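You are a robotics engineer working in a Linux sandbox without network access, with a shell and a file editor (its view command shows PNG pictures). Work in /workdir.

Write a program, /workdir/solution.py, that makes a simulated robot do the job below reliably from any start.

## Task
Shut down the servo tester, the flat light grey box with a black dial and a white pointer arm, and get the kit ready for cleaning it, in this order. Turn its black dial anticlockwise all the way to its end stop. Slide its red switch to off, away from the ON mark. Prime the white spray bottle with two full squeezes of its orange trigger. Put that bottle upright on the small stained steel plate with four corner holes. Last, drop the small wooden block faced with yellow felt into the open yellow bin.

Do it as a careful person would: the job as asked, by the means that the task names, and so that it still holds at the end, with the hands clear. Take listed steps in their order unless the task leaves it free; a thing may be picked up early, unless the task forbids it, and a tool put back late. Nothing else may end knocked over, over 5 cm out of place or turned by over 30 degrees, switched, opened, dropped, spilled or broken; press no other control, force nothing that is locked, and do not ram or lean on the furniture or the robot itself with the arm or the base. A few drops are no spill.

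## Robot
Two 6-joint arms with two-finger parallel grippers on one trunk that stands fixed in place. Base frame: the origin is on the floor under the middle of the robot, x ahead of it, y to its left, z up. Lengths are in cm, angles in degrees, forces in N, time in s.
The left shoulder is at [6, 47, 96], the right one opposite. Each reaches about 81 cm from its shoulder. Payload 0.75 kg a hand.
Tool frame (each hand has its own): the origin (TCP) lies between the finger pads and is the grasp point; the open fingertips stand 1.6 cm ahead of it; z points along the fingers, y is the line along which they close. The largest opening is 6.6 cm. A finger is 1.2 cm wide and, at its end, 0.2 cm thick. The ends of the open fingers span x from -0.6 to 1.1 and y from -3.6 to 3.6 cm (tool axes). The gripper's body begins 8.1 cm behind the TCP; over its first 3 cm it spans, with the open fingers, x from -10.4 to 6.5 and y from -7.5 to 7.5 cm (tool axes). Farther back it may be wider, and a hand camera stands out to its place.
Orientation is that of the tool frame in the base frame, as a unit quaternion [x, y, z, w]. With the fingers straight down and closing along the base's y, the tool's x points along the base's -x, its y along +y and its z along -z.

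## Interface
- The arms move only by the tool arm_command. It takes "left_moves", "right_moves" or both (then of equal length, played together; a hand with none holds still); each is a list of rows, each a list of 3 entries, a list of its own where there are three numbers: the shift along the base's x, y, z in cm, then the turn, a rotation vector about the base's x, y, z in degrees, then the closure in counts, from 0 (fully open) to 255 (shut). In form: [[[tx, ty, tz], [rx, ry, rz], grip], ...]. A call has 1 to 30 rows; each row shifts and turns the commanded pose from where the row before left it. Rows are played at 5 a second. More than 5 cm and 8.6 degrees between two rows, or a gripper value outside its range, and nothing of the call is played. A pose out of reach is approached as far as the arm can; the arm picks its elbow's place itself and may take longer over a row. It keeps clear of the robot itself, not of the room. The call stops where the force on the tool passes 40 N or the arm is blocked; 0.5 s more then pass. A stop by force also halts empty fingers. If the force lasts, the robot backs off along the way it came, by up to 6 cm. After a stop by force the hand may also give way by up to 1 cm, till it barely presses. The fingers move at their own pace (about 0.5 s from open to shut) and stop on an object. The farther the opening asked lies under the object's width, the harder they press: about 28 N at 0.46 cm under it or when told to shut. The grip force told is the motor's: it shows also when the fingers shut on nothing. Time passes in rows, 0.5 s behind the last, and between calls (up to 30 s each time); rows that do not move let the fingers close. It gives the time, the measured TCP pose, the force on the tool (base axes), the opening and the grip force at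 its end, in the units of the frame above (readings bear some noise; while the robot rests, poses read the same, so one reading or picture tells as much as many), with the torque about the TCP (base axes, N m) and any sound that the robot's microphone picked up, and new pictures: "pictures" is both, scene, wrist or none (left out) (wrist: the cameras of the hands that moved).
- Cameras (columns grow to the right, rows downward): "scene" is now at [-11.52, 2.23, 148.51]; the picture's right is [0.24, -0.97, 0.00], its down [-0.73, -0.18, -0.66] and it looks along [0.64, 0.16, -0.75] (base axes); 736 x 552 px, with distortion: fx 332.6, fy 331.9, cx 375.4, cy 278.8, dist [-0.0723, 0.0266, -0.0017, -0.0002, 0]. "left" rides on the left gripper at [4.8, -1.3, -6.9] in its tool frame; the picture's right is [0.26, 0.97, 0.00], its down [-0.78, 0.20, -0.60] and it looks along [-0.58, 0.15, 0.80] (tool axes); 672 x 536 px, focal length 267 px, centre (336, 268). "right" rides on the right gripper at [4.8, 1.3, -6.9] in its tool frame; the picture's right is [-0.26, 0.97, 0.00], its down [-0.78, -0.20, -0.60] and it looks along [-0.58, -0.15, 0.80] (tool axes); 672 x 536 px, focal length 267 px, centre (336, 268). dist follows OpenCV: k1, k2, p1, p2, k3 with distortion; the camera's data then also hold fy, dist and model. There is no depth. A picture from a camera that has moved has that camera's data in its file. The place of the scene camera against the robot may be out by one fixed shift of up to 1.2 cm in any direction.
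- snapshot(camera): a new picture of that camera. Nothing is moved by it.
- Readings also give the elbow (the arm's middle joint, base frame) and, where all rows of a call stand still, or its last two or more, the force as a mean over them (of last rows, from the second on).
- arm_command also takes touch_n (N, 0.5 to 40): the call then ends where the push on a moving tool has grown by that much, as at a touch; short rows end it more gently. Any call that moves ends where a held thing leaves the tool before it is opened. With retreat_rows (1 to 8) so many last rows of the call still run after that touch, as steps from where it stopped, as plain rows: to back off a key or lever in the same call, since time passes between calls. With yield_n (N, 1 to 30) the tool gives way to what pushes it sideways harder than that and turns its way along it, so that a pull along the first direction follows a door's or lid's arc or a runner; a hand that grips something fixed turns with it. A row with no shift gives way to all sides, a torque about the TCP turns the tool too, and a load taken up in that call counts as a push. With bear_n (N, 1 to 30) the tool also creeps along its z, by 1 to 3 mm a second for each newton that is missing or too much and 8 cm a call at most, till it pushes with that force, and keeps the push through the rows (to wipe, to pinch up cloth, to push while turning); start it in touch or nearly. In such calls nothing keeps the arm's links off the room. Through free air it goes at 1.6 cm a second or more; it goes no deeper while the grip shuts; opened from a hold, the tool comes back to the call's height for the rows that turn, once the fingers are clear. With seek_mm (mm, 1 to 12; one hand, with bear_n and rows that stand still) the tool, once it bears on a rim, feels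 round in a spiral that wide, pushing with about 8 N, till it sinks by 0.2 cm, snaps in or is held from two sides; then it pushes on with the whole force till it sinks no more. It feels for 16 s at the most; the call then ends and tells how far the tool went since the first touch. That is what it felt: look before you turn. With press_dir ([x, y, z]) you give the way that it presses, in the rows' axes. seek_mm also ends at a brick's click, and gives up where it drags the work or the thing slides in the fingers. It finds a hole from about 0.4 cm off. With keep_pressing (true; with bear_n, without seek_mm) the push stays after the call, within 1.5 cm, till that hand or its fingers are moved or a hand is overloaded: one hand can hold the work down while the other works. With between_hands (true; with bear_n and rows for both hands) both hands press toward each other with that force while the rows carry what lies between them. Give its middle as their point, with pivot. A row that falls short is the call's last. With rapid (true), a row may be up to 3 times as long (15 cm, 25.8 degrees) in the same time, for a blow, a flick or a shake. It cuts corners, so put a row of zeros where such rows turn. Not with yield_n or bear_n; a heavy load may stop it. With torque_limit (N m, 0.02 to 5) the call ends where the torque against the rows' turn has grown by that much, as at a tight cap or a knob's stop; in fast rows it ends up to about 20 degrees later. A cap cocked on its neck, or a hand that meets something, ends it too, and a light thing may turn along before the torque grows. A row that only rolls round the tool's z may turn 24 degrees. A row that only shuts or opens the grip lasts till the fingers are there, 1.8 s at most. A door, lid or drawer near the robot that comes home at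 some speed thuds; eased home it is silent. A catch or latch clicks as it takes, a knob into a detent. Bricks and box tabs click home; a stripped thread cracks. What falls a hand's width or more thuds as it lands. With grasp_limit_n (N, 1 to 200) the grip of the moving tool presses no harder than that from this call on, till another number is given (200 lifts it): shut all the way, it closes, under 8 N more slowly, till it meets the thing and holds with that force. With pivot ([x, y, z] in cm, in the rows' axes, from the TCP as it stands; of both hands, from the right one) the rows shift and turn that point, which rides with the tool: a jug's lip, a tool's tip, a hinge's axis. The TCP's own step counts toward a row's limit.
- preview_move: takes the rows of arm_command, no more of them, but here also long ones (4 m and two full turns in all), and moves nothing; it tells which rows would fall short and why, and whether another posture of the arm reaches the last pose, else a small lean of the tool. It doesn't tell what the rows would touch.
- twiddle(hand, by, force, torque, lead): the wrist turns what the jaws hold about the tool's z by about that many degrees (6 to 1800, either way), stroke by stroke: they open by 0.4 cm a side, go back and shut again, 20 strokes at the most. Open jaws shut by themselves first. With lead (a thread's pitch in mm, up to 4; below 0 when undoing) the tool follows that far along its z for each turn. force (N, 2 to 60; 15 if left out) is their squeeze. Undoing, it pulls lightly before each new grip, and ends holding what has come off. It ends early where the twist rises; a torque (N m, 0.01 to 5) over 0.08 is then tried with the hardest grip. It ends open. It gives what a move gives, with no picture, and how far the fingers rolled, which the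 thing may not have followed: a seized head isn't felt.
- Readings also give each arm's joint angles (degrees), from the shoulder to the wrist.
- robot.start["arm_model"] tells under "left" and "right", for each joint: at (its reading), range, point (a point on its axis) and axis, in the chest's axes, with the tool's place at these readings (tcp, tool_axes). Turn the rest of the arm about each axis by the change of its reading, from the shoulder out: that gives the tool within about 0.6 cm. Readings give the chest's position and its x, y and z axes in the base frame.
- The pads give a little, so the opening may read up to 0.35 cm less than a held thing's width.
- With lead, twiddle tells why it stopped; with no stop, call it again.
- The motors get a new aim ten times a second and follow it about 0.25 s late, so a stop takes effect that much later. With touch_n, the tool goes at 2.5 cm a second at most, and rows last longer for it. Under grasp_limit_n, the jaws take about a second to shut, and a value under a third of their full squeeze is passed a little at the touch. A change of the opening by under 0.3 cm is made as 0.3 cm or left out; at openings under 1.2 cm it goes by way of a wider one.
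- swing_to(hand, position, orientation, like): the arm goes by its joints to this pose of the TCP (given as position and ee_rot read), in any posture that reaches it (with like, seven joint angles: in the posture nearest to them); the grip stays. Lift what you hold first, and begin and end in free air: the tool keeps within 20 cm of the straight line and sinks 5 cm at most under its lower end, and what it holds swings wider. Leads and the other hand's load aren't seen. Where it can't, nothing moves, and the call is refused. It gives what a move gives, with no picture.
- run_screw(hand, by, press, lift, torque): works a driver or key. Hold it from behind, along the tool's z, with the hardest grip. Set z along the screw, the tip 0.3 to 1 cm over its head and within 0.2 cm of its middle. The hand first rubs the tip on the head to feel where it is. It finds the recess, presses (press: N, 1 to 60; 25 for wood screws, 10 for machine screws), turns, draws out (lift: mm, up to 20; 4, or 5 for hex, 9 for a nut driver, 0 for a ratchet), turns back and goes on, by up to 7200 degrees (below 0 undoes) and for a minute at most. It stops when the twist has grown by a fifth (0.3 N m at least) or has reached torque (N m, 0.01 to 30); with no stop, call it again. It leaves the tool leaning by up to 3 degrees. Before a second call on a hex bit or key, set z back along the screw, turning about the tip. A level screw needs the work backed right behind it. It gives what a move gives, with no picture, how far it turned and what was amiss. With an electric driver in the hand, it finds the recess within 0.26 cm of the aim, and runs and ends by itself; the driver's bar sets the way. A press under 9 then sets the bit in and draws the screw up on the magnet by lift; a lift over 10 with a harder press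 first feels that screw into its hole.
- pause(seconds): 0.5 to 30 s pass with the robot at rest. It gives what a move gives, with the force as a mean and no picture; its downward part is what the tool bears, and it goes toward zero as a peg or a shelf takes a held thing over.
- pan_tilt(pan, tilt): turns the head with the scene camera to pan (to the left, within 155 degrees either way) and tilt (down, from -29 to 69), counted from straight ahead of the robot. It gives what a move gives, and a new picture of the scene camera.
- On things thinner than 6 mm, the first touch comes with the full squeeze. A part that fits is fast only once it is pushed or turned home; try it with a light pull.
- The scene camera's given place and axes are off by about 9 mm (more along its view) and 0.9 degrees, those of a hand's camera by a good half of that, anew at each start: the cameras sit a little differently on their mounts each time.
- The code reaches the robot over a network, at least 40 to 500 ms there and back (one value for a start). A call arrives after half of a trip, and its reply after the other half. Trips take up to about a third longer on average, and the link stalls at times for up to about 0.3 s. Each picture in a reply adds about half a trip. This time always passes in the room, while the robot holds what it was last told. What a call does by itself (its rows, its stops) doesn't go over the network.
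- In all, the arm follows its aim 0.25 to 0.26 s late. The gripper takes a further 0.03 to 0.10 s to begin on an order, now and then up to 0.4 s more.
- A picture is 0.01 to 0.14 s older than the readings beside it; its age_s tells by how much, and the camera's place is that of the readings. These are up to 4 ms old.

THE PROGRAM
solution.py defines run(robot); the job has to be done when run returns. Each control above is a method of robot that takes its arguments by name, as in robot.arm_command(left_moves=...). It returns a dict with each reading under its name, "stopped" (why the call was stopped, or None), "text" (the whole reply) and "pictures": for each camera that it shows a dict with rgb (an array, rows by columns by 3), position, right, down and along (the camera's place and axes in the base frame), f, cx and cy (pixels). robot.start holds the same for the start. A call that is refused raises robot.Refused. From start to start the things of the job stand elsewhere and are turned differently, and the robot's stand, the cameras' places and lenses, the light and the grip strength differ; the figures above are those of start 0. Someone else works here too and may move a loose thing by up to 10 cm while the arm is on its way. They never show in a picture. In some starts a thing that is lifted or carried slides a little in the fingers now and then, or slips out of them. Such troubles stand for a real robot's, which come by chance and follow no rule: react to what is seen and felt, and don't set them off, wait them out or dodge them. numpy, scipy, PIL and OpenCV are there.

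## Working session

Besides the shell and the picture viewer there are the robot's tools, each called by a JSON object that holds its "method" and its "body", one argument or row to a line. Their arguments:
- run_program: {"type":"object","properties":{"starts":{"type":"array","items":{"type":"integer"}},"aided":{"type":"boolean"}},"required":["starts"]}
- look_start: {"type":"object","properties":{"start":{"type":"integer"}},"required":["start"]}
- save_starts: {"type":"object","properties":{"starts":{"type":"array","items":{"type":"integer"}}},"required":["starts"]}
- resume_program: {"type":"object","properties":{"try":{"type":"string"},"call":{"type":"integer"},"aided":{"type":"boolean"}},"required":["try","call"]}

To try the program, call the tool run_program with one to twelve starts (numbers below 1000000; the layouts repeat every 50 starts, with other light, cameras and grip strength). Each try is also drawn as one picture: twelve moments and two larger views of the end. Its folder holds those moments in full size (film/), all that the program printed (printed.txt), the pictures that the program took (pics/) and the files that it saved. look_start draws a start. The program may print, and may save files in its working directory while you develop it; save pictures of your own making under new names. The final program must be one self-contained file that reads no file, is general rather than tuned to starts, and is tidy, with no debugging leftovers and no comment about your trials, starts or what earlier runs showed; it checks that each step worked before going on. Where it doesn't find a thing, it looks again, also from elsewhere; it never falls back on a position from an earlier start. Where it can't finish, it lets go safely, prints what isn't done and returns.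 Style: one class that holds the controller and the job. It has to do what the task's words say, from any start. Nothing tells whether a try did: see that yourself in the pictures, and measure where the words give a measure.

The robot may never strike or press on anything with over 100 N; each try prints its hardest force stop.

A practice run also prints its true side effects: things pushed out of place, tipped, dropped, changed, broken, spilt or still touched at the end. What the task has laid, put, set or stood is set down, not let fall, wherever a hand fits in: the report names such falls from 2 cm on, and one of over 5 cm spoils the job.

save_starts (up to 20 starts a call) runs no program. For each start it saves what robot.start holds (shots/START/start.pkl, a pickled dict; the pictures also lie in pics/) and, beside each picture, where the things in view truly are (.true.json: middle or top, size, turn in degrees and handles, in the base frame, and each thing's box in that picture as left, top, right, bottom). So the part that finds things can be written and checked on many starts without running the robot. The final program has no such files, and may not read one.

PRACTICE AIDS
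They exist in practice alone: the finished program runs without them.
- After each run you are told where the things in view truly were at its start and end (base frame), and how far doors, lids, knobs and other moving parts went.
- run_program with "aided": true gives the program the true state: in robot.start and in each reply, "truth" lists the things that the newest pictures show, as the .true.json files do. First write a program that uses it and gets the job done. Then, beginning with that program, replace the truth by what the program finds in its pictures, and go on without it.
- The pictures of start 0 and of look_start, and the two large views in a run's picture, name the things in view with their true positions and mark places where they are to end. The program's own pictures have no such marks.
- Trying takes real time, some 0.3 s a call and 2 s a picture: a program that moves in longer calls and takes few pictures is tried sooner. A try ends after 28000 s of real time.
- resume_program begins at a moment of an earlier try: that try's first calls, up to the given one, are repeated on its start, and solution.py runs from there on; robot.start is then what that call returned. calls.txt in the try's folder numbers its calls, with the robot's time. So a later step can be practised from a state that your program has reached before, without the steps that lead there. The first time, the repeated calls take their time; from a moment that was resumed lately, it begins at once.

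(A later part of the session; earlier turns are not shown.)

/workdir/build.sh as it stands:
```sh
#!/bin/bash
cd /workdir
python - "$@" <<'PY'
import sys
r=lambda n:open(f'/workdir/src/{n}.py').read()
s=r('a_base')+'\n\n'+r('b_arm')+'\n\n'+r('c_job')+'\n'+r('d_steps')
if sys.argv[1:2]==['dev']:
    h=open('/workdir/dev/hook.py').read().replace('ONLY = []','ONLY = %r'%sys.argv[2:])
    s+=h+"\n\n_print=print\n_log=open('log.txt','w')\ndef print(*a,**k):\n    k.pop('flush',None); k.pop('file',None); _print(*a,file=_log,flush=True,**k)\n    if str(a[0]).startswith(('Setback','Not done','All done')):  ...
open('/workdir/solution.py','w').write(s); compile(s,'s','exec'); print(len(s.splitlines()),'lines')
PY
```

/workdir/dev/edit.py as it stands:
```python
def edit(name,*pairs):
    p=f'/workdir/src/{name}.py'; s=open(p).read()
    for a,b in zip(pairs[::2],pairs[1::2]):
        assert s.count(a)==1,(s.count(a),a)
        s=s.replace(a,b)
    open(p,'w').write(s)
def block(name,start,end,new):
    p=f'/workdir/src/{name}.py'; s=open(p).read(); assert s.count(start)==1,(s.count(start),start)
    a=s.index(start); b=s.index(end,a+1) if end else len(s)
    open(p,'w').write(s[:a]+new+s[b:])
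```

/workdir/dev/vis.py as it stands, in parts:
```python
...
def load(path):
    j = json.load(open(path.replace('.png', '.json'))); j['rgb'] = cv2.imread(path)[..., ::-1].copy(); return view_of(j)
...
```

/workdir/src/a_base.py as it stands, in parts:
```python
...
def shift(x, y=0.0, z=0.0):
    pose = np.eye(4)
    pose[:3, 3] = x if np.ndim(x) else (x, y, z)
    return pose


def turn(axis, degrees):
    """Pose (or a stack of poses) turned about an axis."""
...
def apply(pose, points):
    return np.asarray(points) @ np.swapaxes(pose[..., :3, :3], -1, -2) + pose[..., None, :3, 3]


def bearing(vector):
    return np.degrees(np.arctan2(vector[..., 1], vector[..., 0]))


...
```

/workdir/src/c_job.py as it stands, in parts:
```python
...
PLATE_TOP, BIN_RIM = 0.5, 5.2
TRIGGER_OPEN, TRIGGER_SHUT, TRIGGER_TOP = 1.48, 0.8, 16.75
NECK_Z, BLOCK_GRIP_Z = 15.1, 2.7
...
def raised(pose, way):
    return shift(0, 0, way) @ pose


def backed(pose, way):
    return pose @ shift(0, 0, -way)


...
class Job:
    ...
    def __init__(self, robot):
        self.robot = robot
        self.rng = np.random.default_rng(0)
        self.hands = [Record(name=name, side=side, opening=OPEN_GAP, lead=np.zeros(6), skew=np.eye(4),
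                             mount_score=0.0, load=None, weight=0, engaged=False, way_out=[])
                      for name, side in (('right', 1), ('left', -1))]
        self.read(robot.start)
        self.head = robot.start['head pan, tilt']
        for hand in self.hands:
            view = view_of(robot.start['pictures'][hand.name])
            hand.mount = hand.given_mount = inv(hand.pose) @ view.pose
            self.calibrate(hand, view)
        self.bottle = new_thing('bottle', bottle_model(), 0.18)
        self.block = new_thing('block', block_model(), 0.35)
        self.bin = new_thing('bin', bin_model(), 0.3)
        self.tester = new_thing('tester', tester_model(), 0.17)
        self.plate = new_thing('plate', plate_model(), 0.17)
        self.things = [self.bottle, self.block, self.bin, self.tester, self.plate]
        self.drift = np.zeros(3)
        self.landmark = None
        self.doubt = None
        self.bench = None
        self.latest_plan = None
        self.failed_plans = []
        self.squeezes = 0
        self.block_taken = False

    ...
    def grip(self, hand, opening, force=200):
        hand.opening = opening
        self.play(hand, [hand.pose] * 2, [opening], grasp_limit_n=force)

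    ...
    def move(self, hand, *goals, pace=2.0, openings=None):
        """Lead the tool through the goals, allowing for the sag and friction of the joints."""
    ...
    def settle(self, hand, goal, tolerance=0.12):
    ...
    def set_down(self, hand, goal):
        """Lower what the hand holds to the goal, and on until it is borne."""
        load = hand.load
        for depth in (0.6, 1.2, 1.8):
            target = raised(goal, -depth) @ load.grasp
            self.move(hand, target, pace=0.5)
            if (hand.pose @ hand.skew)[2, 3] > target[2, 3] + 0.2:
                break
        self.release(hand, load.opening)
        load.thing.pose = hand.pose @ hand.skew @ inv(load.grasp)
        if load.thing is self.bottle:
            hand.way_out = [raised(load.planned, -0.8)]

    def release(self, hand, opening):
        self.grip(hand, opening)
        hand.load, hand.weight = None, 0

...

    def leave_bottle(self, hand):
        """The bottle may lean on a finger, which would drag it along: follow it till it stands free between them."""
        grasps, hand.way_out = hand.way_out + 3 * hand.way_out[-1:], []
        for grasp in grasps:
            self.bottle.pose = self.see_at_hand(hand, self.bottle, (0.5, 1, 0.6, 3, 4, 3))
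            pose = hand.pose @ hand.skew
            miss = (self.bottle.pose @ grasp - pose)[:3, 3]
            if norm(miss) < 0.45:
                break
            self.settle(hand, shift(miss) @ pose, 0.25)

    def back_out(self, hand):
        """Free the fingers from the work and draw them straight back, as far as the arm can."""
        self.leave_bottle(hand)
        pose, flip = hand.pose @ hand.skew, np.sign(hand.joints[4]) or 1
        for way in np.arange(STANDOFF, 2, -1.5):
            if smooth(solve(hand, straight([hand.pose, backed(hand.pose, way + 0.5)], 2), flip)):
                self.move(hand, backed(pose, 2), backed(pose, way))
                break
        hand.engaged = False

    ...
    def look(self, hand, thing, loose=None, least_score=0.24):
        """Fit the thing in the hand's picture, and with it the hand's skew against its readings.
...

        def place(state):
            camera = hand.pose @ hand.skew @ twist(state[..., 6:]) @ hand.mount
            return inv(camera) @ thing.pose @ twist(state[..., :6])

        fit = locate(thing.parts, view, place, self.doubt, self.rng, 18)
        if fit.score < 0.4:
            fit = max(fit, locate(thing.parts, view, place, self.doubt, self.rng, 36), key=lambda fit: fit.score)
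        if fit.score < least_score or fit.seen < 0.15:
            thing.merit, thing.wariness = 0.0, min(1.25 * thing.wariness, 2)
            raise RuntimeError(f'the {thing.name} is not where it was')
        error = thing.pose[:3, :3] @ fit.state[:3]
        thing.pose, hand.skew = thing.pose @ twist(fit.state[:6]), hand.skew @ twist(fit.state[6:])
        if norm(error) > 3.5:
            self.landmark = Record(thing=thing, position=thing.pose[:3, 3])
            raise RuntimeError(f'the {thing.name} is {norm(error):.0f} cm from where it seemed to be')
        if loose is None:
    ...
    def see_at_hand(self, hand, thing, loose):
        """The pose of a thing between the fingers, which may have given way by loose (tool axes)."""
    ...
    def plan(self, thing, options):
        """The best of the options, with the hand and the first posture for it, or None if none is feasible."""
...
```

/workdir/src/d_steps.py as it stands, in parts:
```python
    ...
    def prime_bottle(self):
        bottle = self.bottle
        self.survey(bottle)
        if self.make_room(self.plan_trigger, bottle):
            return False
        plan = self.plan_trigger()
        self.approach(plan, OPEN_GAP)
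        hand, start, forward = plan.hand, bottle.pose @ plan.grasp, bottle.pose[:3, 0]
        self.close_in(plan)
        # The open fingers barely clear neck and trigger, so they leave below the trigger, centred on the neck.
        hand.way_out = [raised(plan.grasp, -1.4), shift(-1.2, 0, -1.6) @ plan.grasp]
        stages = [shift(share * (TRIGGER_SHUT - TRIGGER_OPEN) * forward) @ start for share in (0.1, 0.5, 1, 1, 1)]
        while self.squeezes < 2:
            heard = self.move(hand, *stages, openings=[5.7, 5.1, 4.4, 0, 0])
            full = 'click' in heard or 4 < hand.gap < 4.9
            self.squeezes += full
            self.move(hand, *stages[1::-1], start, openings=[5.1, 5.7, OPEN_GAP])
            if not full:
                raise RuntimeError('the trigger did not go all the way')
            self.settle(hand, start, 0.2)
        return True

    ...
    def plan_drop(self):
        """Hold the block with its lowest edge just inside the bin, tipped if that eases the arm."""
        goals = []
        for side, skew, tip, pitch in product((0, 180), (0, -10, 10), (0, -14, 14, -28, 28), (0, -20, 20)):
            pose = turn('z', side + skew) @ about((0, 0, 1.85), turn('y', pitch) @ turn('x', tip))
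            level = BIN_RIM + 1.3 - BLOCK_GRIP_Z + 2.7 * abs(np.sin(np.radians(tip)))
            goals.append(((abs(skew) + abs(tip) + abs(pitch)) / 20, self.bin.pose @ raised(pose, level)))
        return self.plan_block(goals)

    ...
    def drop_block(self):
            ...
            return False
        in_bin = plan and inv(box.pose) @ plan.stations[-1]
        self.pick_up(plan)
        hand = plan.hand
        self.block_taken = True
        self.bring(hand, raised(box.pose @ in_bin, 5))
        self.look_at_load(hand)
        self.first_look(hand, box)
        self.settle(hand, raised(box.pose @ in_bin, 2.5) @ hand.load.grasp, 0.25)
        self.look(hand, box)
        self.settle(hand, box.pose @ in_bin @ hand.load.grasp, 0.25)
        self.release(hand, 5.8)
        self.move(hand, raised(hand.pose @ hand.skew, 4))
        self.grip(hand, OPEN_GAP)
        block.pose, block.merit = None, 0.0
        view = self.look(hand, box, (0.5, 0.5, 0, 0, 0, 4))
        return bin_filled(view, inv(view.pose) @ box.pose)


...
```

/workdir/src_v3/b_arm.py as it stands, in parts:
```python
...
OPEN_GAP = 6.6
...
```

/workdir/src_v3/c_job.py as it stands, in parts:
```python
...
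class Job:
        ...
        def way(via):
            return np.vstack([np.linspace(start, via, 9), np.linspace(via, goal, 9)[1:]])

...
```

{"method": "run_program", "body": {
  "starts": [24,23,6,13,15,19],
  "aided": true
}}

```text
start 24: the program ran to its end; ended at 452 s after 265 calls; force stops 0; side effects: parts bin was pushed out of place; parts bin is still touched; picture: runs/033_start24/film.png
truly, at the start (base frame, cm): servo dial middle [62.4, -31.1, 94.3], turned to 80.0 degrees (shut 0.0, open 120.0); servo tester switch middle [60.6, -27.6, 93.8], slid to 1.0 (shut 0.0, open 1.0); flux remover bottle trigger middle [70.0, -14.7, 108.0], turned to -0.0 degrees (shut 0.0, open 20.0); flux remover bottle middle [69.4, -11.7, 101.2], turned 102.0 degrees; steel plate middle [65.4, 4.3, 90.2], turned -90.0 degrees; felt block middle [55.3, 0.3, 91.8], turned 89.0 degrees; parts bin middle [58.8, 30.2, 92.6], turned 146.0 degrees; vice screw bar middle [43.6, 72.0, 94.6], turned to 0.0 degrees (shut 0.0, open 200.0); vice jaw middle [51.1, 72.0, 97.0], slid to 0.0 (shut 0.0, open 8.0); sanding block middle [59.0, 51.0, 91.5], turned -85.0 degrees
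truly, at the end (base frame, cm): servo dial middle [61.8, -33.8, 94.3], turned to 0.0 degrees (shut 0.0, open 120.0); servo tester switch middle [58.2, -31.1, 93.8], slid to -0.0 (shut 0.0, open 1.0); flux remover bottle trigger middle [67.1, 0.6, 108.5], turned to -0.0 degrees (shut 0.0, open 20.0); flux remover bottle middle [65.7, 3.4, 101.7], turned 117.0 degrees; steel plate middle [65.4, 4.3, 90.2], turned -90.0 degrees; felt block middle [28.5, 52.2, 114.2], turned -177.0 degrees; parts bin middle [26.9, 52.8, 115.2], turned -177.0 degrees; vice screw bar middle [43.6, 72.0, 94.6], turned to 0.0 degrees (shut 0.0, open 200.0); vice jaw middle [51.1, 72.0, 97.0], slid to 0.0 (shut 0.0, open 8.0); sanding block middle [59.0, 51.0, 91.5], turned -85.0 degrees; sweep key middle [59.7, -37.5, 93.4], slid to -0.0 (shut 0.0, open 0.2); servo horn middle [64.5, -40.9, 95.8], turned to -60.0 degrees (shut -70.0, open 70.0)
truly, parts that move: servo dial turns from 0 (shut) to 120 (open) degrees: 80 at the start, 0 to 80 on the way, 0 at the end; servo tester switch slides from 0 (shut) to 10 (open) mm: 10 at the start, -0 to 10 on the way, -0 at the end; flux remover bottle trigger turns from 0 (shut) to 20 (open) degrees: -0 at the start, -0 to 20 on the way, -0 at the end; vice screw bar turns from 0 (shut) to 200 (open) degrees: 0 at the start, 0 to 0 on the way, 0 at the end; vice jaw slides from 0 (shut) to 80 (open) mm: 0 at the start, 0 to 0 on the way, 0 at the end; servo horn turns from -70 (shut) to 70 (open) degrees: 20 at the start, -60 to 20 on the way, -60 at the end; sweep key slides from 0 (shut) to 2 (open) mm: -0 at the start, -0 to -0 on the way, -0 at the end; test key slides from 0 (shut) to 2 (open) mm: -0 at the start, -0 to -0 on the way, -0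 at the end
All done.

start 23: the program ran to its end; ended at 419 s after 306 calls; force stops 0; side effects: none; picture: runs/033_start23/film.png
truly, at the start (base frame, cm): servo dial middle [62.4, -31.1, 94.3], turned to 80.0 degrees (shut 0.0, open 120.0); servo tester switch middle [60.6, -27.6, 93.8], slid to 1.0 (shut 0.0, open 1.0); flux remover bottle trigger middle [61.8, -10.0, 108.0], turned to -0.0 degrees (shut 0.0, open 20.0); flux remover bottle middle [64.5, -11.5, 101.2], turned -29.0 degrees; steel plate middle [67.0, 7.0, 90.2], turned -90.0 degrees; felt block middle [52.8, 13.4, 91.8], turned -178.0 degrees; parts bin middle [61.4, 34.1, 92.6], turned 62.0 degrees; vice screw bar middle [43.6, 72.0, 94.6], turned to 0.0 degrees (shut 0.0, open 200.0); vice jaw middle [51.1, 72.0, 97.0], slid to 0.0 (shut 0.0, open 8.0); sanding block middle [59.0, 51.0, 91.5], turned -85.0 degrees; sweep key middle [59.5, -34.2, 93.4], slid to -0.0 (shut 0.0, open 0.2); servo tester middle [63.0, -35.0, 92.7], turned -90.0 degrees; servo horn middle [63.6, -39.8, 95.8], turned to 20.1 degrees (shut -70.0, open 70.0)
truly, at the end (base frame, cm): servo dial middle [62.3, -30.4, 94.3], turned to 0.0 degrees (shut 0.0, open 120.0); servo tester switch middle [59.4, -27.0, 93.8], slid to -0.0 (shut 0.0, open 1.0); flux remover bottle trigger middle [65.3, 11.4, 108.5], turned to -0.0 degrees (shut 0.0, open 20.0); flux remover bottle middle [66.7, 8.7, 101.7], turned -62.0 degrees; steel plate middle [67.0, 7.0, 90.2], turned -90.0 degrees; felt block middle [62.2, 34.2, 92.2], turned -119.0 degrees; parts bin middle [61.3, 34.1, 92.6], turned 62.0 degrees; vice screw bar middle [43.6, 72.0, 94.6], turned to 0.0 degrees (shut 0.0, open 200.0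); vice jaw middle [51.1, 72.0, 97.0], slid to 0.0 (shut 0.0, open 8.0); sanding block middle [59.0, 51.0, 91.5], turned -85.0 degrees; servo horn middle [63.2, -38.0, 95.8], turned to -60.0 degrees (shut -70.0, open 70.0); sweep key middle [59.4, -33.6, 93.4], slid to -0.0 (shut 0.0, open 0.2)
truly, parts that move: servo dial turns from 0 (shut) to 120 (open) degrees: 80 at the start, -0 to 80 on the way, 0 at the end; servo tester switch slides from 0 (shut) to 10 (open) mm: 10 at the start, -0 to 10 on the way, -0 at the end; flux remover bottle trigger turns from 0 (shut) to 20 (open) degrees: -0 at the start, -0 to 20 on the way, -0 at the end; vice screw bar turns from 0 (shut) to 200 (open) degrees: 0 at the start, 0 to 0 on the way, 0 at the end; vice jaw slides from 0 (shut) to 80 (open) mm: 0 at the start, 0 to 0 on the way, 0 at the end; sweep key slides from 0 (shut) to 2 (open) mm: -0 at the start, -0 to -0 on the way, -0 at the end; servo horn turns from -70 (shut) to 70 (open) degrees: 20.1 at the start, -60 to 20.1 on the way, -60 at the end; test key slides from 0 (shut) to 2 (open) mm: -0 at the start, -0 to -0 on the way, -0 at the end
Setback (drop the block into the bin): the bin is not where it was
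Setback (drop the block into the bin): the bin is not where it was
Setback (drop the block into the bin): the bin is not where it was
All done.

start 6: the program ran to its end; ended at 219 s after 164 calls; force stops 0; side effects: none; picture: runs/033_start6/film.png
truly, at the start (base frame, cm): servo dial middle [52.4, -31.1, 94.3], turned to 80.0 degrees (shut 0.0, open 120.0); servo tester switch middle [50.6, -27.6, 93.8], slid to 1.0 (shut 0.0, open 1.0); flux remover bottle trigger middle [53.8, -14.1, 108.0], turned to -0.0 degrees (shut 0.0, open 20.0); flux remover bottle middle [51.4, -12.1, 101.2], turned 139.0 degrees; steel plate middle [57.0, 3.7, 90.2], turned -100.0 degrees; felt block middle [43.3, 19.7, 91.8], turned 69.0 degrees; parts bin middle [62.4, 30.4, 92.6], turned -7.0 degrees; sanding block middle [49.0, 51.0, 91.5], turned -85.0 degrees; vice screw bar middle [33.6, 72.0, 94.6], turned to 0.0 degrees (shut 0.0, open 200.0); vice jaw middle [41.1, 72.0, 97.0], slid to 0.0 (shut 0.0, open 8.0); wire brush middle [46.5, -87.0, 92.0], turned -88.0 degrees; printed panel middle [62.0, 51.0, 90.6], turned -87.0 degrees
truly, at the end (base frame, cm): servo dial middle [52.4, -32.6, 94.3], turned to 0.0 degrees (shut 0.0, open 120.0); servo tester switch middle [49.3, -29.4, 93.8], slid to -0.0 (shut 0.0, open 1.0); flux remover bottle trigger middle [58.9, 1.4, 108.5], turned to -0.0 degrees (shut 0.0, open 20.0); flux remover bottle middle [56.6, 3.4, 101.7], turned 139.0 degrees; steel plate middle [57.0, 3.7, 90.2], turned -100.0 degrees; felt block middle [62.9, 30.4, 92.2], turned 173.0 degrees; parts bin middle [62.4, 30.4, 92.6], turned -7.0 degrees; vice screw bar middle [33.6, 72.0, 94.6], turned to 0.0 degrees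 (shut 0.0, open 200.0); vice jaw middle [41.1, 72.0, 97.0], slid to 0.0 (shut 0.0, open 8.0); sanding block middle [49.0, 51.0, 91.5], turned -85.0 degrees; servo horn middle [54.1, -40.1, 95.8], turned to -60.0 degrees (shut -70.0, open 70.0); sweep key middle [49.9, -36.0, 93.4], slid to -0.0 (shut 0.0, open 0.2); servo tester middle [53.4, -36.4, 92.7], turned -84.0 degrees; printed panel middle [62.0, 51.0, 90.6], turned -87.0 degrees
truly, parts that move: servo dial turns from 0 (shut) to 120 (open) degrees: 80 at the start, 0 to 80.1 on the way, 0 at the end; servo tester switch slides from 0 (shut) to 10 (open) mm: 10 at the start, -0 to 10 on the way, -0 at the end; flux remover bottle trigger turns from 0 (shut) to 20 (open) degrees: -0 at the start, -0 to 20 on the way, -0 at the end; vice screw bar turns from 0 (shut) to 200 (open) degrees: 0 at the start, 0 to 0 on the way, 0 at the end; vice jaw slides from 0 (shut) to 80 (open) mm: 0 at the start, 0 to 0 on the way, 0 at the end; servo horn turns from -70 (shut) to 70 (open) degrees: 20 at the start, -60 to 20 on the way, -60 at the end; sweep key slides from 0 (shut) to 2 (open) mm: -0 at the start, -0 to -0 on the way, -0 at the end; test key slides from 0 (shut) to 2 (open) mm: -0 at the start, -0 to -0 on the way, -0 at the end
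All done.

start 13: the program ran to its end; ended at 1211 s after 690 calls; force stops 0; side effects: spray tipped; parts bin was pushed out of place; spray was dropped, not set down; picture: runs/033_start13/film.png
truly, at the start (base frame, cm): servo dial middle [57.4, -21.1, 94.3], turned to 80.0 degrees (shut 0.0, open 120.0); servo tester switch middle [55.6, -17.6, 93.8], slid to 1.0 (shut 0.0, open 1.0); flux remover bottle trigger middle [54.7, -1.1, 108.0], turned to -0.0 degrees (shut 0.0, open 20.0); flux remover bottle middle [53.4, -3.8, 101.2], turned -116.0 degrees; steel plate middle [62.0, 17.0, 90.2], turned -90.0 degrees; felt block middle [51.7, 9.9, 91.8], turned -178.0 degrees; parts bin middle [61.4, 39.7, 92.6], turned 35.0 degrees; wire brush middle [51.5, -77.0, 92.0], turned -88.0 degrees
truly, at the end (base frame, cm): servo dial middle [56.6, -20.6, 94.3], turned to 0.0 degrees (shut 0.0, open 120.0); servo tester switch middle [54.8, -16.5, 93.8], slid to -0.0 (shut 0.0, open 1.0); flux remover bottle middle [60.8, 50.1, 92.7], turned -52.0 degrees; steel plate middle [62.0, 17.0, 90.2], turned -90.0 degrees; felt block middle [51.7, 9.9, 91.8], turned -178.0 degrees; parts bin middle [76.5, 47.2, 92.6], turned -36.0 degrees; servo horn middle [55.4, -28.2, 95.8], turned to -60.0 degrees (shut -70.0, open 70.0); wire brush middle [51.5, -77.0, 92.0], turned -88.0 degrees
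truly, parts that move: servo dial turns from 0 (shut) to 120 (open) degrees: 80 at the start, -0 to 80 on the way, 0 at the end; servo tester switch slides from 0 (shut) to 10 (open) mm: 10 at the start, -0 to 10 on the way, -0 at the end; flux remover bottle trigger turns from 0 (shut) to 20 (open) degrees: -0 at the start, -0 to 20 on the way, -0 at the end; servo horn turns from -70 (shut) to 70 (open) degrees: 20 at the start, -60 to 20 on the way, -60 at the end; vice screw bar turns from 0 (shut) to 200 (open) degrees: 0 at the start, 0 to 0 on the way, 0 at the end; vice jaw slides from 0 (shut) to 80 (open) mm: 0 at the start, 0 to 0 on the way, 0 at the end; sweep key slides from 0 (shut) to 2 (open) mm: -0 at the start, -0 to -0 on the way, -0 at the end; test key slides from 0 (shut) to 2 (open) mm: -0 at the start, -0 to -0 on the way, -0 at the end
Setback (slide the switch to off): the tester is not where it was
Setback (put the bottle on the plate): the bottle is not to be seen
Setback (put the bottle on the plate): the bottle is not where it was
Setback (put the bottle on the plate): the bottle is not to be seen
Setback (put the bottle on the plate): the bottle is not to be seen
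Setback (put the bottle on the plate): the bottle is not where it was
Setback (put the bottle on the plate): the bottle is not to be seen
Setback (put the bottle on the plate): the bottle is not to be seen
Setback (put the bottle on the plate): the bottle is not to be seen
Setback (put the bottle on the plate): the bottle is not to be seen
Setback (put the bottle on the plate): the bottle is not to be seen
Setback (put the bottle on the plate): the bottle is not where it was
Setback (put the bottle on the plate): the bottle is not to be seen
Setback (put the bottle on the plate): the bottle is 5 cm from where it seemed to be
Setback (put the bottle on the plate): the bottle is not to be seen
Setback (put the bottle on the plate): the bottle is not to be seen
Setback (put the bottle on the plate): the bottle is 8 cm from where it seemed to be
Setback (put the bottle on the plate): the bottle is not to be seen
Setback (put the bottle on the plate): the bottle is not to be seen
Setback (put the bottle on the plate): the bottle is not to be seen
Setback (put the bottle on the plate): the bottle is not to be seen
Not done: put the bottle on the plate; drop the block into the bin; see that the bottle still stands on the plate

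start 15: the program ran to its end; ended at 841 s after 633 calls; force stops 0; side effects: parts bin tipped; felt pad on the floor; parts bin was pushed out of place; parts bin was dropped, not set down; picture: runs/033_start15/film.png
truly, at the start (base frame, cm): servo dial middle [52.4, -31.1, 94.3], turned to 80.0 degrees (shut 0.0, open 120.0); servo tester switch middle [50.6, -27.6, 93.8], slid to 1.0 (shut 0.0, open 1.0); flux remover bottle trigger middle [47.1, -21.7, 108.0], turned to -0.0 degrees (shut 0.0, open 20.0); flux remover bottle middle [47.0, -18.6, 101.2], turned 93.0 degrees; steel plate middle [55.8, 5.1, 90.2], turned -81.0 degrees; felt block middle [43.5, -1.3, 91.8], turned 112.0 degrees; parts bin middle [45.0, 24.0, 92.6], turned 26.0 degrees; sanding block middle [49.0, 51.0, 91.5], turned -85.0 degrees; vice screw bar middle [33.6, 72.0, 94.6], turned to 0.0 degrees (shut 0.0, open 200.0); vice jaw middle [41.1, 72.0, 97.0], slid to 0.0 (shut 0.0, open 8.0); sweep key middle [49.5, -34.2, 93.4], slid to -0.0 (shut 0.0, open 0.2); servo tester middle [53.0, -35.0, 92.7], turned -90.0 degrees; servo horn middle [53.6, -39.8, 95.8], turned to 20.1 degrees (shut -70.0, open 70.0); printed panel middle [62.0, 51.0, 90.6], turned -87.0 degrees
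truly, at the end (base frame, cm): servo dial middle [52.4, -31.3, 94.3], turned to 0.0 degrees (shut 0.0, open 120.0); servo tester switch middle [49.7, -27.7, 93.8], slid to -0.0 (shut 0.0, open 1.0); flux remover bottle trigger middle [58.3, 2.8, 108.5], turned to -0.0 degrees (shut 0.0, open 20.0); flux remover bottle middle [56.8, 5.4, 101.7], turned 119.0 degrees; steel plate middle [55.8, 5.1, 90.2], turned -81.0 degrees; sanding block middle [49.0, 51.0, 91.5], turned -85.0 degrees; servo horn middle [53.3, -38.9, 95.8], turned to -60.0 degrees (shut -70.0, open 70.0); sweep key middle [49.5, -34.3, 93.4], slid to -0.0 (shut 0.0, open 0.2); servo tester middle [53.0, -35.2, 92.7], turned -90.0 degrees; printed panel middle [62.0, 51.0, 90.6], turned -87.0 degrees
truly, parts that move: servo dial turns from 0 (shut) to 120 (open) degrees: 80 at the start, 0 to 80 on the way, 0 at the end; servo tester switch slides from 0 (shut) to 10 (open) mm: 10 at the start, -0 to 10 on the way, -0 at the end; flux remover bottle trigger turns from 0 (shut) to 20 (open) degrees: -0 at the start, -0 to 20 on the way, -0 at the end; vice screw bar turns from 0 (shut) to 200 (open) degrees: 0 at the start, 0 to 0 on the way, 0 at the end; vice jaw slides from 0 (shut) to 80 (open) mm: 0 at the start, 0 to 0 on the way, 0 at the end; sweep key slides from 0 (shut) to 2 (open) mm: -0 at the start, -0 to -0 on the way, -0 at the end; servo horn turns from -70 (shut) to 70 (open) degrees: 20.1 at the start, -60 to 20.1 on the way, -60 at the end; test key slides from 0 (shut) to 2 (open) mm: -0 at the start, -0 to -0 on the way, -0 at the end
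Setback (drop the block into the bin): no hand gets at it
Setback (drop the block into the bin): the bin is not where it was
Setback (drop the block into the bin): the bin is not to be seen
Setback (drop the block into the bin): the bin is not to be seen
Setback (drop the block into the bin): the bin is not to be seen
Setback (drop the block into the bin): the bin is not to be seen
Setback (drop the block into the bin): the bin is not to be seen
Setback (drop the block into the bin): the bin is not to be seen
Setback (drop the block into the bin): the bin is not to be seen
Setback (drop the block into the bin): the bin is not to be seen
Setback (drop the block into the bin): the bin is not to be seen
Setback (drop the block into the bin): the bin is not to be seen
Setback (drop the block into the bin): the bin is not to be seen
Setback (drop the block into the bin): the bin is not to be seen
Setback (drop the block into the bin): the bin is not to be seen
Setback (drop the block into the bin): the bin is not to be seen
Setback (drop the block into the bin): the bin is not to be seen
Setback (drop the block into the bin): the bin is not to be seen
Setback (drop the block into the bin): the bin is not to be seen
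Not done: drop the block into the bin; see that the bottle still stands on the plate

start 19: the program ran to its end; ended at 821 s after 602 calls; force stops 0; side effects: spray tipped; spray on the floor; spray was dropped, not set down; picture: runs/033_start19/film.png
truly, at the start (base frame, cm): servo dial middle [52.4, -21.1, 94.3], turned to 80.0 degrees (shut 0.0, open 120.0); servo tester switch middle [50.6, -17.6, 93.8], slid to 1.0 (shut 0.0, open 1.0); flux remover bottle trigger middle [43.0, 10.1, 108.0], turned to -0.0 degrees (shut 0.0, open 20.0); flux remover bottle middle [42.6, 7.0, 101.2], turned -97.0 degrees; steel plate middle [57.4, 5.3, 90.2], turned -79.0 degrees; felt block middle [43.8, 23.4, 91.8], turned 24.0 degrees; parts bin middle [46.8, 36.6, 92.6], turned 56.0 degrees; sweep key middle [49.5, -24.2, 93.4], slid to -0.0 (shut 0.0, open 0.2); servo tester middle [53.0, -25.0, 92.7], turned -90.0 degrees; servo horn middle [53.6, -29.8, 95.8], turned to 20.1 degrees (shut -70.0, open 70.0)
truly, at the end (base frame, cm): servo dial middle [52.9, -21.1, 94.3], turned to 0.0 degrees (shut 0.0, open 120.0); servo tester switch middle [49.6, -18.1, 93.8], slid to -0.0 (shut 0.0, open 1.0); flux remover bottle trigger middle [60.5, 1.2, 1.7], turned to -0.0 degrees (shut 0.0, open 20.0); flux remover bottle middle [64.5, -4.5, 4.1], turned -55.0 degrees; steel plate middle [57.4, 5.3, 90.2], turned -79.0 degrees; felt block middle [43.8, 23.4, 91.8], turned 24.0 degrees; parts bin middle [46.8, 36.6, 92.6], turned 56.0 degrees; sanding block middle [49.0, 61.0, 91.5], turned -85.0 degrees; servo horn middle [54.9, -28.6, 95.8], turned to -60.0 degrees (shut -70.0, open 70.0); wire brush middle [46.5, -77.0, 92.0],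 turned -88.0 degrees; sweep key middle [50.5, -24.6, 93.4], slid to -0.0 (shut 0.0, open 0.2); printed panel middle [62.0, 61.0, 90.6], turned -87.0 degrees
truly, parts that move: servo dial turns from 0 (shut) to 120 (open) degrees: 80 at the start, 0 to 80 on the way, 0 at the end; servo tester switch slides from 0 (shut) to 10 (open) mm: 10 at the start, -0 to 10 on the way, -0 at the end; flux remover bottle trigger turns from 0 (shut) to 20 (open) degrees: -0 at the start, -0 to 20 on the way, -0 at the end; sweep key slides from 0 (shut) to 2 (open) mm: -0 at the start, -0 to -0 on the way, -0 at the end; servo horn turns from -70 (shut) to 70 (open) degrees: 20.1 at the start, -60 to 20.1 on the way, -60 at the end; test key slides from 0 (shut) to 2 (open) mm: -0 at the start, -0 to -0 on the way, -0 at the end; vice jaw slides from 0 (shut) to 80 (open) mm: 0 at the start, 0 to 0 on the way, 0 at the end; vice screw bar turns from 0 (shut) to 200 (open) degrees: 0 at the start, 0 to 0 on the way, 0 at the end
Setback (put the bottle on the plate): the bottle is not to be seen
Setback (put the bottle on the plate): the bottle is not to be seen
Setback (put the bottle on the plate): the bottle is not to be seen
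Setback (put the bottle on the plate): the bottle is not to be seen
Setback (put the bottle on the plate): the bottle is not to be seen
Setback (put the bottle on the plate): the bottle is not to be seen
Setback (put the bottle on the plate): the bottle is not to be seen
Setback (put the bottle on the plate): the bottle is not to be seen
Setback (put the bottle on the plate): the bottle is not to be seen
Setback (put the bottle on the plate): the bottle is not to be seen
Setback (put the bottle on the plate): the bottle is not where it was
Setback (put the bottle on the plate): the bottle is not to be seen
Setback (put the bottle on the plate): the bottle is not to be seen
Setback (put the bottle on the plate): the bottle is not to be seen
Setback (put the bottle on the plate): the bottle is not to be seen
Setback (put the bottle on the plate): the bottle is not to be seen
Setback (put the bottle on the plate): the bottle is not to be seen
Setback (put the bottle on the plate): the bottle is not to be seen
Setback (put the bottle on the plate): the bottle is not to be seen
Setback (put the bottle on the plate): the bottle is not to be seen
Not done: put the bottle on the plate; drop the block into the bin; see that the bottle still stands on the plate
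```

```bash
cd /workdir && f(){ sed -e 's/err//g; s/score //; s/ mount.*//; s/  */ /g; s/\[ /[/g; s/ \]/]/g; s/^ *[0-9.]* \[/[/' | cut -c1-${1:-150}; }
for s in 13 19; do echo "## $s"; n=$(grep -n -m1 "Setback (put" runs/033_start$s/log.txt | cut -d: -f1); head -$((n-2)) runs/033_start$s/log.txt | tail -21 | grep -v "click\|== \|-> " | f; done
```

```text
## 13
[100] look bottle 0.48 seen 0.94 (-0.6 -0.1 -0.0 y0 t0) d [-0.5 -1.38 -0.02 4.49] skew [-0.9 0. -0.3 0.2 -1.9 0.5]
[103] look bottle 0.46 seen 0.89 (-0.7 -0.2 -0.0 y1 t0) d [-0.2 0.04 0. 0.59] skew [-0.9 -0. -0.2 0.5 -1.8 0.4]
[105] look bottle 0.39 seen 0.87 (-0.6 -0.2 -0.0 y1 t0) d [-0. -0.04 -0. 0.2] skew [-0.7 -0. -0.2 0.5 -1.5 0.3]
[110] closed in, miss [-0.04 -0.01 -0.36] [0.4 -0. 0.2] true [53.4 -3.8 101.2] yaw -116.0 tilt 0
[111] squeeze gap 4.66 miss [-0.3 -0.2 -0.2] true [53.2 -3.6 101.4] yaw -116.0 tilt 3
[112] squeeze gap 6.6 miss [0.4 0.3 0.2] true [53.6 -3.1 101.3] yaw -117.0 tilt 0
[115] squeeze gap 4.39 miss [0. -0.1 -0.2] true [53.2 -3.2 101.6] yaw -118.0 tilt 6
[116] squeeze gap 6.6 miss [0.2 0. 0.1] true [53.5 -3.1 101.4] yaw -118.0 tilt 2
[121] load 0.37 seen 0.82 [-0.5 0.5 -0.3 2. 0.5 2.5] true [53.3 -3.1 101.4] yaw -118.0 tilt 3
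[123] load 0.37 seen 0.90 [-0. 0.4 -0. -0.7 0.3 -1.6] true [53.4 -2.7 101.3] yaw -117.0 tilt 1
[125] load 0.39 seen 0.94 [-0.1 0.5 0.1 -1.1 0.4 -1.] true [53.5 -2.6 101.2] yaw -116.0 tilt 0
[130] load 0.37 seen 0.96 [-0.1 0.2 -0.2 3.4 0.5 1.5] true [53.6 -2.2 101.4] yaw -120.0 tilt 2
[131] MOVED bottle [53.6 -2.2 101.4] > [45.7 3.8 101.7] yaw -120.0 > -74.0 9
[132] MOVED bottle [45.7 3.8 101.7] > [57.8 45.4 97.3] yaw -74.0 > -46.0 65
[132] MOVED ts bin [61.4 39.7 92.6] > [66.4 42.3 92.6] yaw 35.0 > 13.0 0
[133] MOVED bottle [57.8 45.4 97.3] > [60.8 50.1 92.7] yaw -46.0 > -52.0 89
[133] MOVED ts bin [66.4 42.3 92.6] > [76.5 47.2 92.6] yaw 13.0 > -36.0 0
## 19
[73] plan bottle left flip 1 cost 0.12 heading -10 lean 88 [82. 8. 119. -99. 75. 127.] goal 
[79] look bottle 0.59 seen 0.94 (-0.2 -0.5 0.0 y0 t0) d [-0.44 -0.26 0.01 3.05] skew [-0.1 0.1 -0. -0.1 -0.7 0.8]
[82] look bottle 0.61 seen 0.93 (-0.1 -0.4 0.0 y1 t0) d [0.06 -0.06 0. 0.66] skew [-0.2 0.1 -0.1 -0.1 -0.8 0.8]
[84] look bottle 0.49 seen 0.86 (-0.1 -0.5 0.0 y1 t0) d [-0.03 0.02 0. 0.6] skew [-0.3 0.1 -0. 0. -1. 0.8]
[88] closed in, miss [-0.05 0.07 -0.] [0. 0.2 0.] true [42.6 7. 101.2] yaw -97.0 tilt 0
[89] squeeze gap 4.51 miss [0. -0. 0.1] true [42.6 7.2 101.4] yaw -98.0 tilt 2
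[90] squeeze gap 6.59 miss [0.3 0.2 0.1] true [42.6 7.5 101.2] yaw -98.0 tilt 0
[92] squeeze gap 4.37 miss [0. 0.1 -0.] true [42.5 7.6 101.5] yaw -98.0 tilt 5
[93] squeeze gap 6.59 miss [0. -0.2 0.] true [42.6 7.6 101.5] yaw -98.0 tilt 4
[95] load 0.40 seen 0.82 [-0.5 0.5 -0.2 1.6 -0.6 3.2] true [42.5 7.8 101.4] yaw -98.0 tilt 3
[99] load 0.41 seen 0.89 [0.1 0.6 0. -0.7 0.4 -0.9] true [42.6 8.1 101.3] yaw -98.0 tilt 1
[101] load 0.45 seen 0.90 [-0.2 0.4 0.1 0.2 -0.3 -2.] true [42.6 8.4 101.2] yaw -98.0 tilt 0
[105] load 0.41 seen 0.90 [-0.1 -0. -0.1 -0.3 0.2 1.8] true [42.6 8.6 101.4] yaw -98.0 tilt 2
[106] MOVED bottle [42.6 8.6 101.4] > [31.1 11.7 100.4] yaw -98.0 > -87.0 26
[107] MOVED bottle [31.1 11.7 100.4] > [36.6 30.5 80.7] yaw -87.0 > -119.0 53
[108] MOVED bottle [36.6 30.5 80.7] > [64.5 -4.5 4.1] yaw -119.0 > -55.0 85
[108] heard : thud, thud
```

```bash
cd /workdir && f(){ sed -e 's/err//g; s/score //; s/ mount.*//; s/  */ /g; s/\[ /[/g; s/ \]/]/g; s/^ *[0-9.]* \[/[/' | cut -c1-${1:-150}; }
echo "## 24"; (grep "plan " runs/033_start24/log.txt | tail -1;  tail -20 runs/033_start24/log.txt | head -15) | f; echo "## 15";  n=$(grep -n -m1 "bin is not where" runs/033_start15/log.txt | cut -d: -f1); (head -$n runs/033_start15/log.txt | grep "plan " | tail -1; head -$((n+3)) runs/033_start15/log.txt | tail -17) | f; echo "## 23"; grep -B3 "Setback" runs/033_start23/log.txt | grep "look\|load" | f
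```

```text
## 24
[235] plan block left flip 1 cost 1.03 heading -3 lean 30 [37. 23. 68. -18. 65. 38.] goal [61. 32.]
[256] carried, miss [0.09 0.16 0.08] [0.12 0.15 -0.09] q [20.7 80.4] F [21.1, -3.8, 1.0]
[257] look bin 0.79 seen 0.36 (1.1 0.9 -0.0 y0 t0) d [-0.04 0.08 -0. 0.75] skew [-0.4 1. 0.2 -2.3 -1. 1.]
[258] MOVED block [58.8 29.9 97.8] > [58.7 29.8 95.1] yaw 144.0 > 144.0 4
[258] carried, miss [-0.04 -0.1 -0.04] [-0.26 -0.1 -0.33] q [21.5 84.6] F [3.0, 1.7, 6.1]
[259] MOVED block [58.7 29.8 95.1] > [58.8 29.6 92.4] yaw 144.0 > 146.0 3
[260] MOVED block [58.8 29.6 92.4] > [58.8 29.7 96.1] yaw 146.0 > 146.0 3
[260] MOVED ts bin [58.7 30.1 92.8] > [58.7 30.1 96.5] yaw 146.0 > 146.0 3
[262] look bin 0.26 seen 0.97 (0.6 0.1 -0.0 y0 t0) d [-0.03 -1.06 -0. 0.15] skew [-0.3 1.4 0.2 -3.3 -0.9 1.7]
 bin_filled True
[262] -> True
[263] MOVED block [58.8 29.7 96.5] > [53.3 33.5 106.2] yaw 146.0 > 147.0 3
[263] MOVED ts bin [58.7 30.1 96.9] > [53.2 33.9 106.6] yaw 146.0 > 147.0 3
[264] MOVED block [53.3 33.5 106.2] > [27.3 52.4 114.7] yaw 147.0 > -177.0 19
[264] MOVED ts bin [53.2 33.9 106.6] > [27. 52.7 115.2] yaw 147.0 > -177.0 19
[264] == see that the bottle still stands on the plate
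## 15
[215] plan bin left flip 1 cost 0.02 heading -165 lean 0 [18. 10. 75. 0. 95. -147.] goal 
[215] MOVED block [43.9 29.4 114.6] > [28.5 51.6 114.1] yaw 122.0 > -179.0 17
[215] MOVED ts bin [43.5 31.2 115.3] > [26.8 52.1 114.9] yaw -58.0 > 1.0 17
[215] survey 8.0s bottle 0.65 (0.3 0.4 0.5 y3 t0) block 0.00 - bin 0.29 (18.5 -17.7 0.0 y74 t0) tester 0.39 (0.3 -0.1 0.0 y-1 t0) plate 0.73 (-0.0 0.4
[215] plan bin left flip 1 cost 0.02 heading -165 lean 0 [18. 10. 75. 0. 95. -147.] goal 
[217] MOVED block [28.4 51.6 113.9] > [34.3 49.6 111.2] yaw -179.0 > 134.0 25
[217] MOVED ts bin [26.7 52.2 114.8] > [33.6 51. 112.4] yaw 1.0 > -46.0 25
[218] MOVED block [34.3 49.6 111.2] > [40.5 44.7 107.8] yaw 134.0 > 82.0 31
[218] MOVED ts bin [33.6 51. 112.4] > [41.2 46. 109.1] yaw -46.0 > -98.0 31
[219] MOVED block [40.5 44.7 107.8] > [45.3 37.2 103.1] yaw 82.0 > 27.0 32
[219] MOVED ts bin [41.2 46. 109.1] > [46.7 37.3 104.3] yaw -98.0 > -153.0 32
[220] MOVED block [45.3 37.2 103.1] > [45.9 35.4 102.] yaw 27.0 > 16.0 32
[220] MOVED ts bin [46.7 37.3 104.3] > [47.4 35.2 103.2] yaw -153.0 > -164.0 32
[221] look bin 0.28 seen 0.98 (-2.1 -0.8 0.0 y59 t0) d [-0.87 -4.12 0.02 -1.47] skew [0. 0. 0. 0. 0. 0.]
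Setback (drop the block into the bin): the bin is not where it was
[222] MOVED block [46. 35.4 102.] > [42.2 43.3 106.2] yaw 16.0 > 70.0 32
[222] MOVED ts bin [47.4 35.2 103.2] > [43.2 44.4 107.5] yaw -164.0 > -110.0 32
[223] MOVED block [42.2 43.3 106.2] > [36.1 48.8 110.6] yaw 70.0 > 123.0 27
## 23
[173] look bin 0.92 seen 0.15 (1.0 -0.0 -0.0 y-0 t0) d [-0. -0.04 0. -0.13] skew [0. -0.5 0.3 1.8 -0.4 -2.4]
[212] look bin 0.88 seen 0.14 (1.0 -0.5 -0.0 y-0 t0) d [0.02 -0.09 -0. 0.02] skew [-0.1 -1. 0.4 2.3 -1.2 -3.1]
[251] look bin 0.94 seen 0.12 (1.0 -0.6 0.0 y-1 t0) d [0.01 -0.02 0. -0.04] skew [0.2 -0.6 0.5 1.4 -0.6 -2.9]
```

```bash
cd /workdir && f(){ sed -e 's/err//g; s/score //; s/ mount.*//; s/  */ /g; s/\[ /[/g; s/ \]/]/g; s/^ *[0-9.]* \[/[/' | cut -c1-${1:-150}; }
n=$(grep -n -m1 "MOVED ts bin" runs/033_start15/log.txt | cut -d: -f1); head -$((n+4)) runs/033_start15/log.txt | tail -12 | f; echo; grep -B9 -m1 "tester is not" runs/033_start13/log.txt | f; for s in 24 23 6 13 15 19; do grep "MOVED tester" runs/033_start$s/log.txt | f; done
python - <<'E'
import sys; sys.path.insert(0,'dev')
from edit import *
block('c_job','    def leave_bottle(self','    def back_out(self','''    def centre_on_bottle(self, hand, grasp):
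        """Shift the tool to a place on the bottle, which is taken as upright about its neck; gives the way."""
        bottle, pose = self.bottle, hand.pose @ hand.skew
        seen = self.see_at_hand(hand, bottle, (0.5, 1, 0.6, 3, 4, 3))
        bottle.pose = shift(*(seen @ shift(0, 0, NECK_Z))[:2, 3], bottle.pose[2, 3]) @ turn('z', bearing(seen[:2, 0]))
        miss = (bottle.pose @ grasp - pose)[:3, 3]
        if norm(miss) > 0.45:
            self.move(hand, shift(miss) @ pose, pace=0.8)
        return norm(miss)

    def leave_bottle(self, hand):
        """Take the fingers off the bottle below its trigger. If it leans on one it is dragged, so it is watched."""
        (below, free), hand.way_out = hand.way_out, None
        self.centre_on_bottle(hand, below)
        self.grip(hand, OPEN_GAP)
        for lower in (0, 0.4, 0.8):
            for _ in range(4):
                if self.centre_on_bottle(hand, raised(free, -lower)) < 0.45:
                    break
            pose = hand.pose @ hand.skew
            self.move(hand, backed(pose, 2.2), pace=0.8)
            seen = self.see_at_hand(hand, self.bottle, (0.5, 0.5, 1.5, 3, 4, 3))
            if norm(((seen - self.bottle.pose) @ shift(0, 0, NECK_Z))[:2, 3]) < 1.2:
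                return
            self.move(hand, pose, pace=0.8)

''')
edit('c_job','''        self.leave_bottle(hand)
        pose, flip''','''        if hand.way_out:
            self.leave_bottle(hand)
        pose, flip''','way_out=[])','way_out=None)','hand.way_out = [raised(load.planned, -0.8)]','hand.way_out = raised(load.planned, -1.4), raised(load.planned, -1.7)',
'fit.seen < 0.15','fit.seen < 0.07')
edit('d_steps','hand.way_out = [raised(plan.grasp, -1.4), shift(-1.2, 0, -1.6) @ plan.grasp]','hand.way_out = shift(-0.2, 0, -1.7) @ plan.grasp, shift(-TRIGGER_OPEN, 0, -2.4) @ plan.grasp',
'''        """Hold the block with its lowest edge just inside the bin, tipped if that eases the arm."""''','''        """Hold the block in the mouth of the bin, tipped if that eases the arm."""''',
'level = BIN_RIM + 1.3 - BLOCK_GRIP_Z','level = BIN_RIM + 2.1 - BLOCK_GRIP_Z',
'''        self.settle(hand, raised(box.pose @ in_bin, 2.5) @ hand.load.grasp, 0.25)
        self.look(hand, box)
        self.settle(hand, box.pose @ in_bin @ hand.load.grasp, 0.25)
        self.release(hand, 5.8)
''','''        # The fingers stay above the rim: opened inside the bin, they would jam in it.
        tool = in_bin @ hand.load.grasp
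        tool = raised(tool, BIN_RIM + 1.1 - apply(tool, list(product((-0.6, 1.1), (-3, 3), [1.6])))[:, 2].min())
        self.settle(hand, raised(box.pose @ tool, 2), 0.25)
        self.look(hand, box)
        self.settle(hand, box.pose @ tool, 0.25)
        self.release(hand, 5.5)
''',"view = self.look(hand, box, (0.5, 0.5, 0, 0, 0, 4))","view = self.look(hand, box, (0.5, 0.5, 0, 0, 0, 4), least_score=0.4)")
E
./build.sh dev
```

```text
[158] MOVED block [45.2 24.1 100.7] > [45.1 24.2 97.5] yaw -153.0 > -154.0 7
[158] carried, miss [0.11 -0.03 0.12] [-0.36 0.22 0.48] q [10.7 95.8] F [3.0, -2.2, 6.9]
[159] look bin 0.70 seen 0.40 (0.4 0.8 0.0 y1 t0) d [0.34 0.1 0.01 -0.46] skew [-0.5 -0. -0.1 -0.5 -1.6 0.4]
[160] MOVED block [45.1 24.2 97.4] > [45.2 24.3 94.7] yaw -154.0 > -155.0 7
[160] carried, miss [0.07 -0.02 -0.01] [0.19 0.36 0.01] q [12.1 99.4] F [1.6, -3.9, 6.8]
[161] MOVED block [45.2 24.3 94.7] > [45.3 24.4 92.3] yaw -155.0 > -155.0 1
[162] MOVED block [45.3 24.4 92.3] > [45.3 24.5 96.4] yaw -155.0 > -155.0 2
[162] MOVED ts bin [45. 24.1 92.7] > [45. 24.2 96.7] yaw 26.0 > 26.0 2
[164] look bin 0.25 seen 0.99 (1.1 -0.3 0.0 y2 t0) d [0.08 -1.08 0. 0.92] skew [-0.3 0.7 -0.1 -2.2 -1.3 1.9]
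 bin_filled False
[164] -> False
[165] MOVED block [45.3 24.6 96.4] > [39.4 21.1 106.2] yaw -155.0 > -155.0 2

[61] look tester 0.50 seen 0.99 (-0.4 1.5 0.0 y3 t0) d [-0.07 0.05 -0. 0.15] skew [-1. 0.6 0.1 -1.8 -3.1 1.5]
 switch_travel -0.00881817670187035
[64] closed in, miss [-0.06 -0.07 -0.01] [-0.2 -0. 0.1] 
[65] MOVED tester [58.5 -23.8 92.7] > [57.2 -24.1 92.7] yaw -91.0 > -107.0 0
[66] pinch gap 1.09
[67] MOVED tester [57.2 -24.1 92.7] > [56.1 -24.5 92.8] yaw -107.0 > -105.0 1
[67] heard : click
[67] slow move miss [0.06 0.27 -0.16] gap 1.09
[71] look tester 0.22 seen 0.97 (2.0 2.2 0.0 y17 t0) d [-1.15 -0.2 -0. -9.86] skew [-1. 0.6 0.1 -1.8 -3.1 1.5]
Setback (slide the switch to off): the tester is not where it was
[18] MOVED tester [63. -35. 92.7] > [64.2 -37.2 93.4] yaw -90.0 > -80.0 1
[20] MOVED tester [63.1 -34.9 92.7] > [63.3 -34.3 93.3] yaw -90.0 > -90.0 4
[18] MOVED tester [53. -35. 92.7] > [53.9 -36.4 93.] yaw -90.0 > -86.0 2
[44] MOVED tester [58.2 -24.6 92.7] > [58.5 -24. 93.2] yaw -90.0 > -91.0 3
[65] MOVED tester [58.5 -23.8 92.7] > [57.2 -24.1 92.7] yaw -91.0 > -107.0 0
[67] MOVED tester [57.2 -24.1 92.7] > [56.1 -24.5 92.8] yaw -107.0 > -105.0 1
[20] MOVED tester [53. -24.9 92.7] > [54.6 -25.2 93.2] yaw -90.0 > -83.0 3
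1561 lines
```

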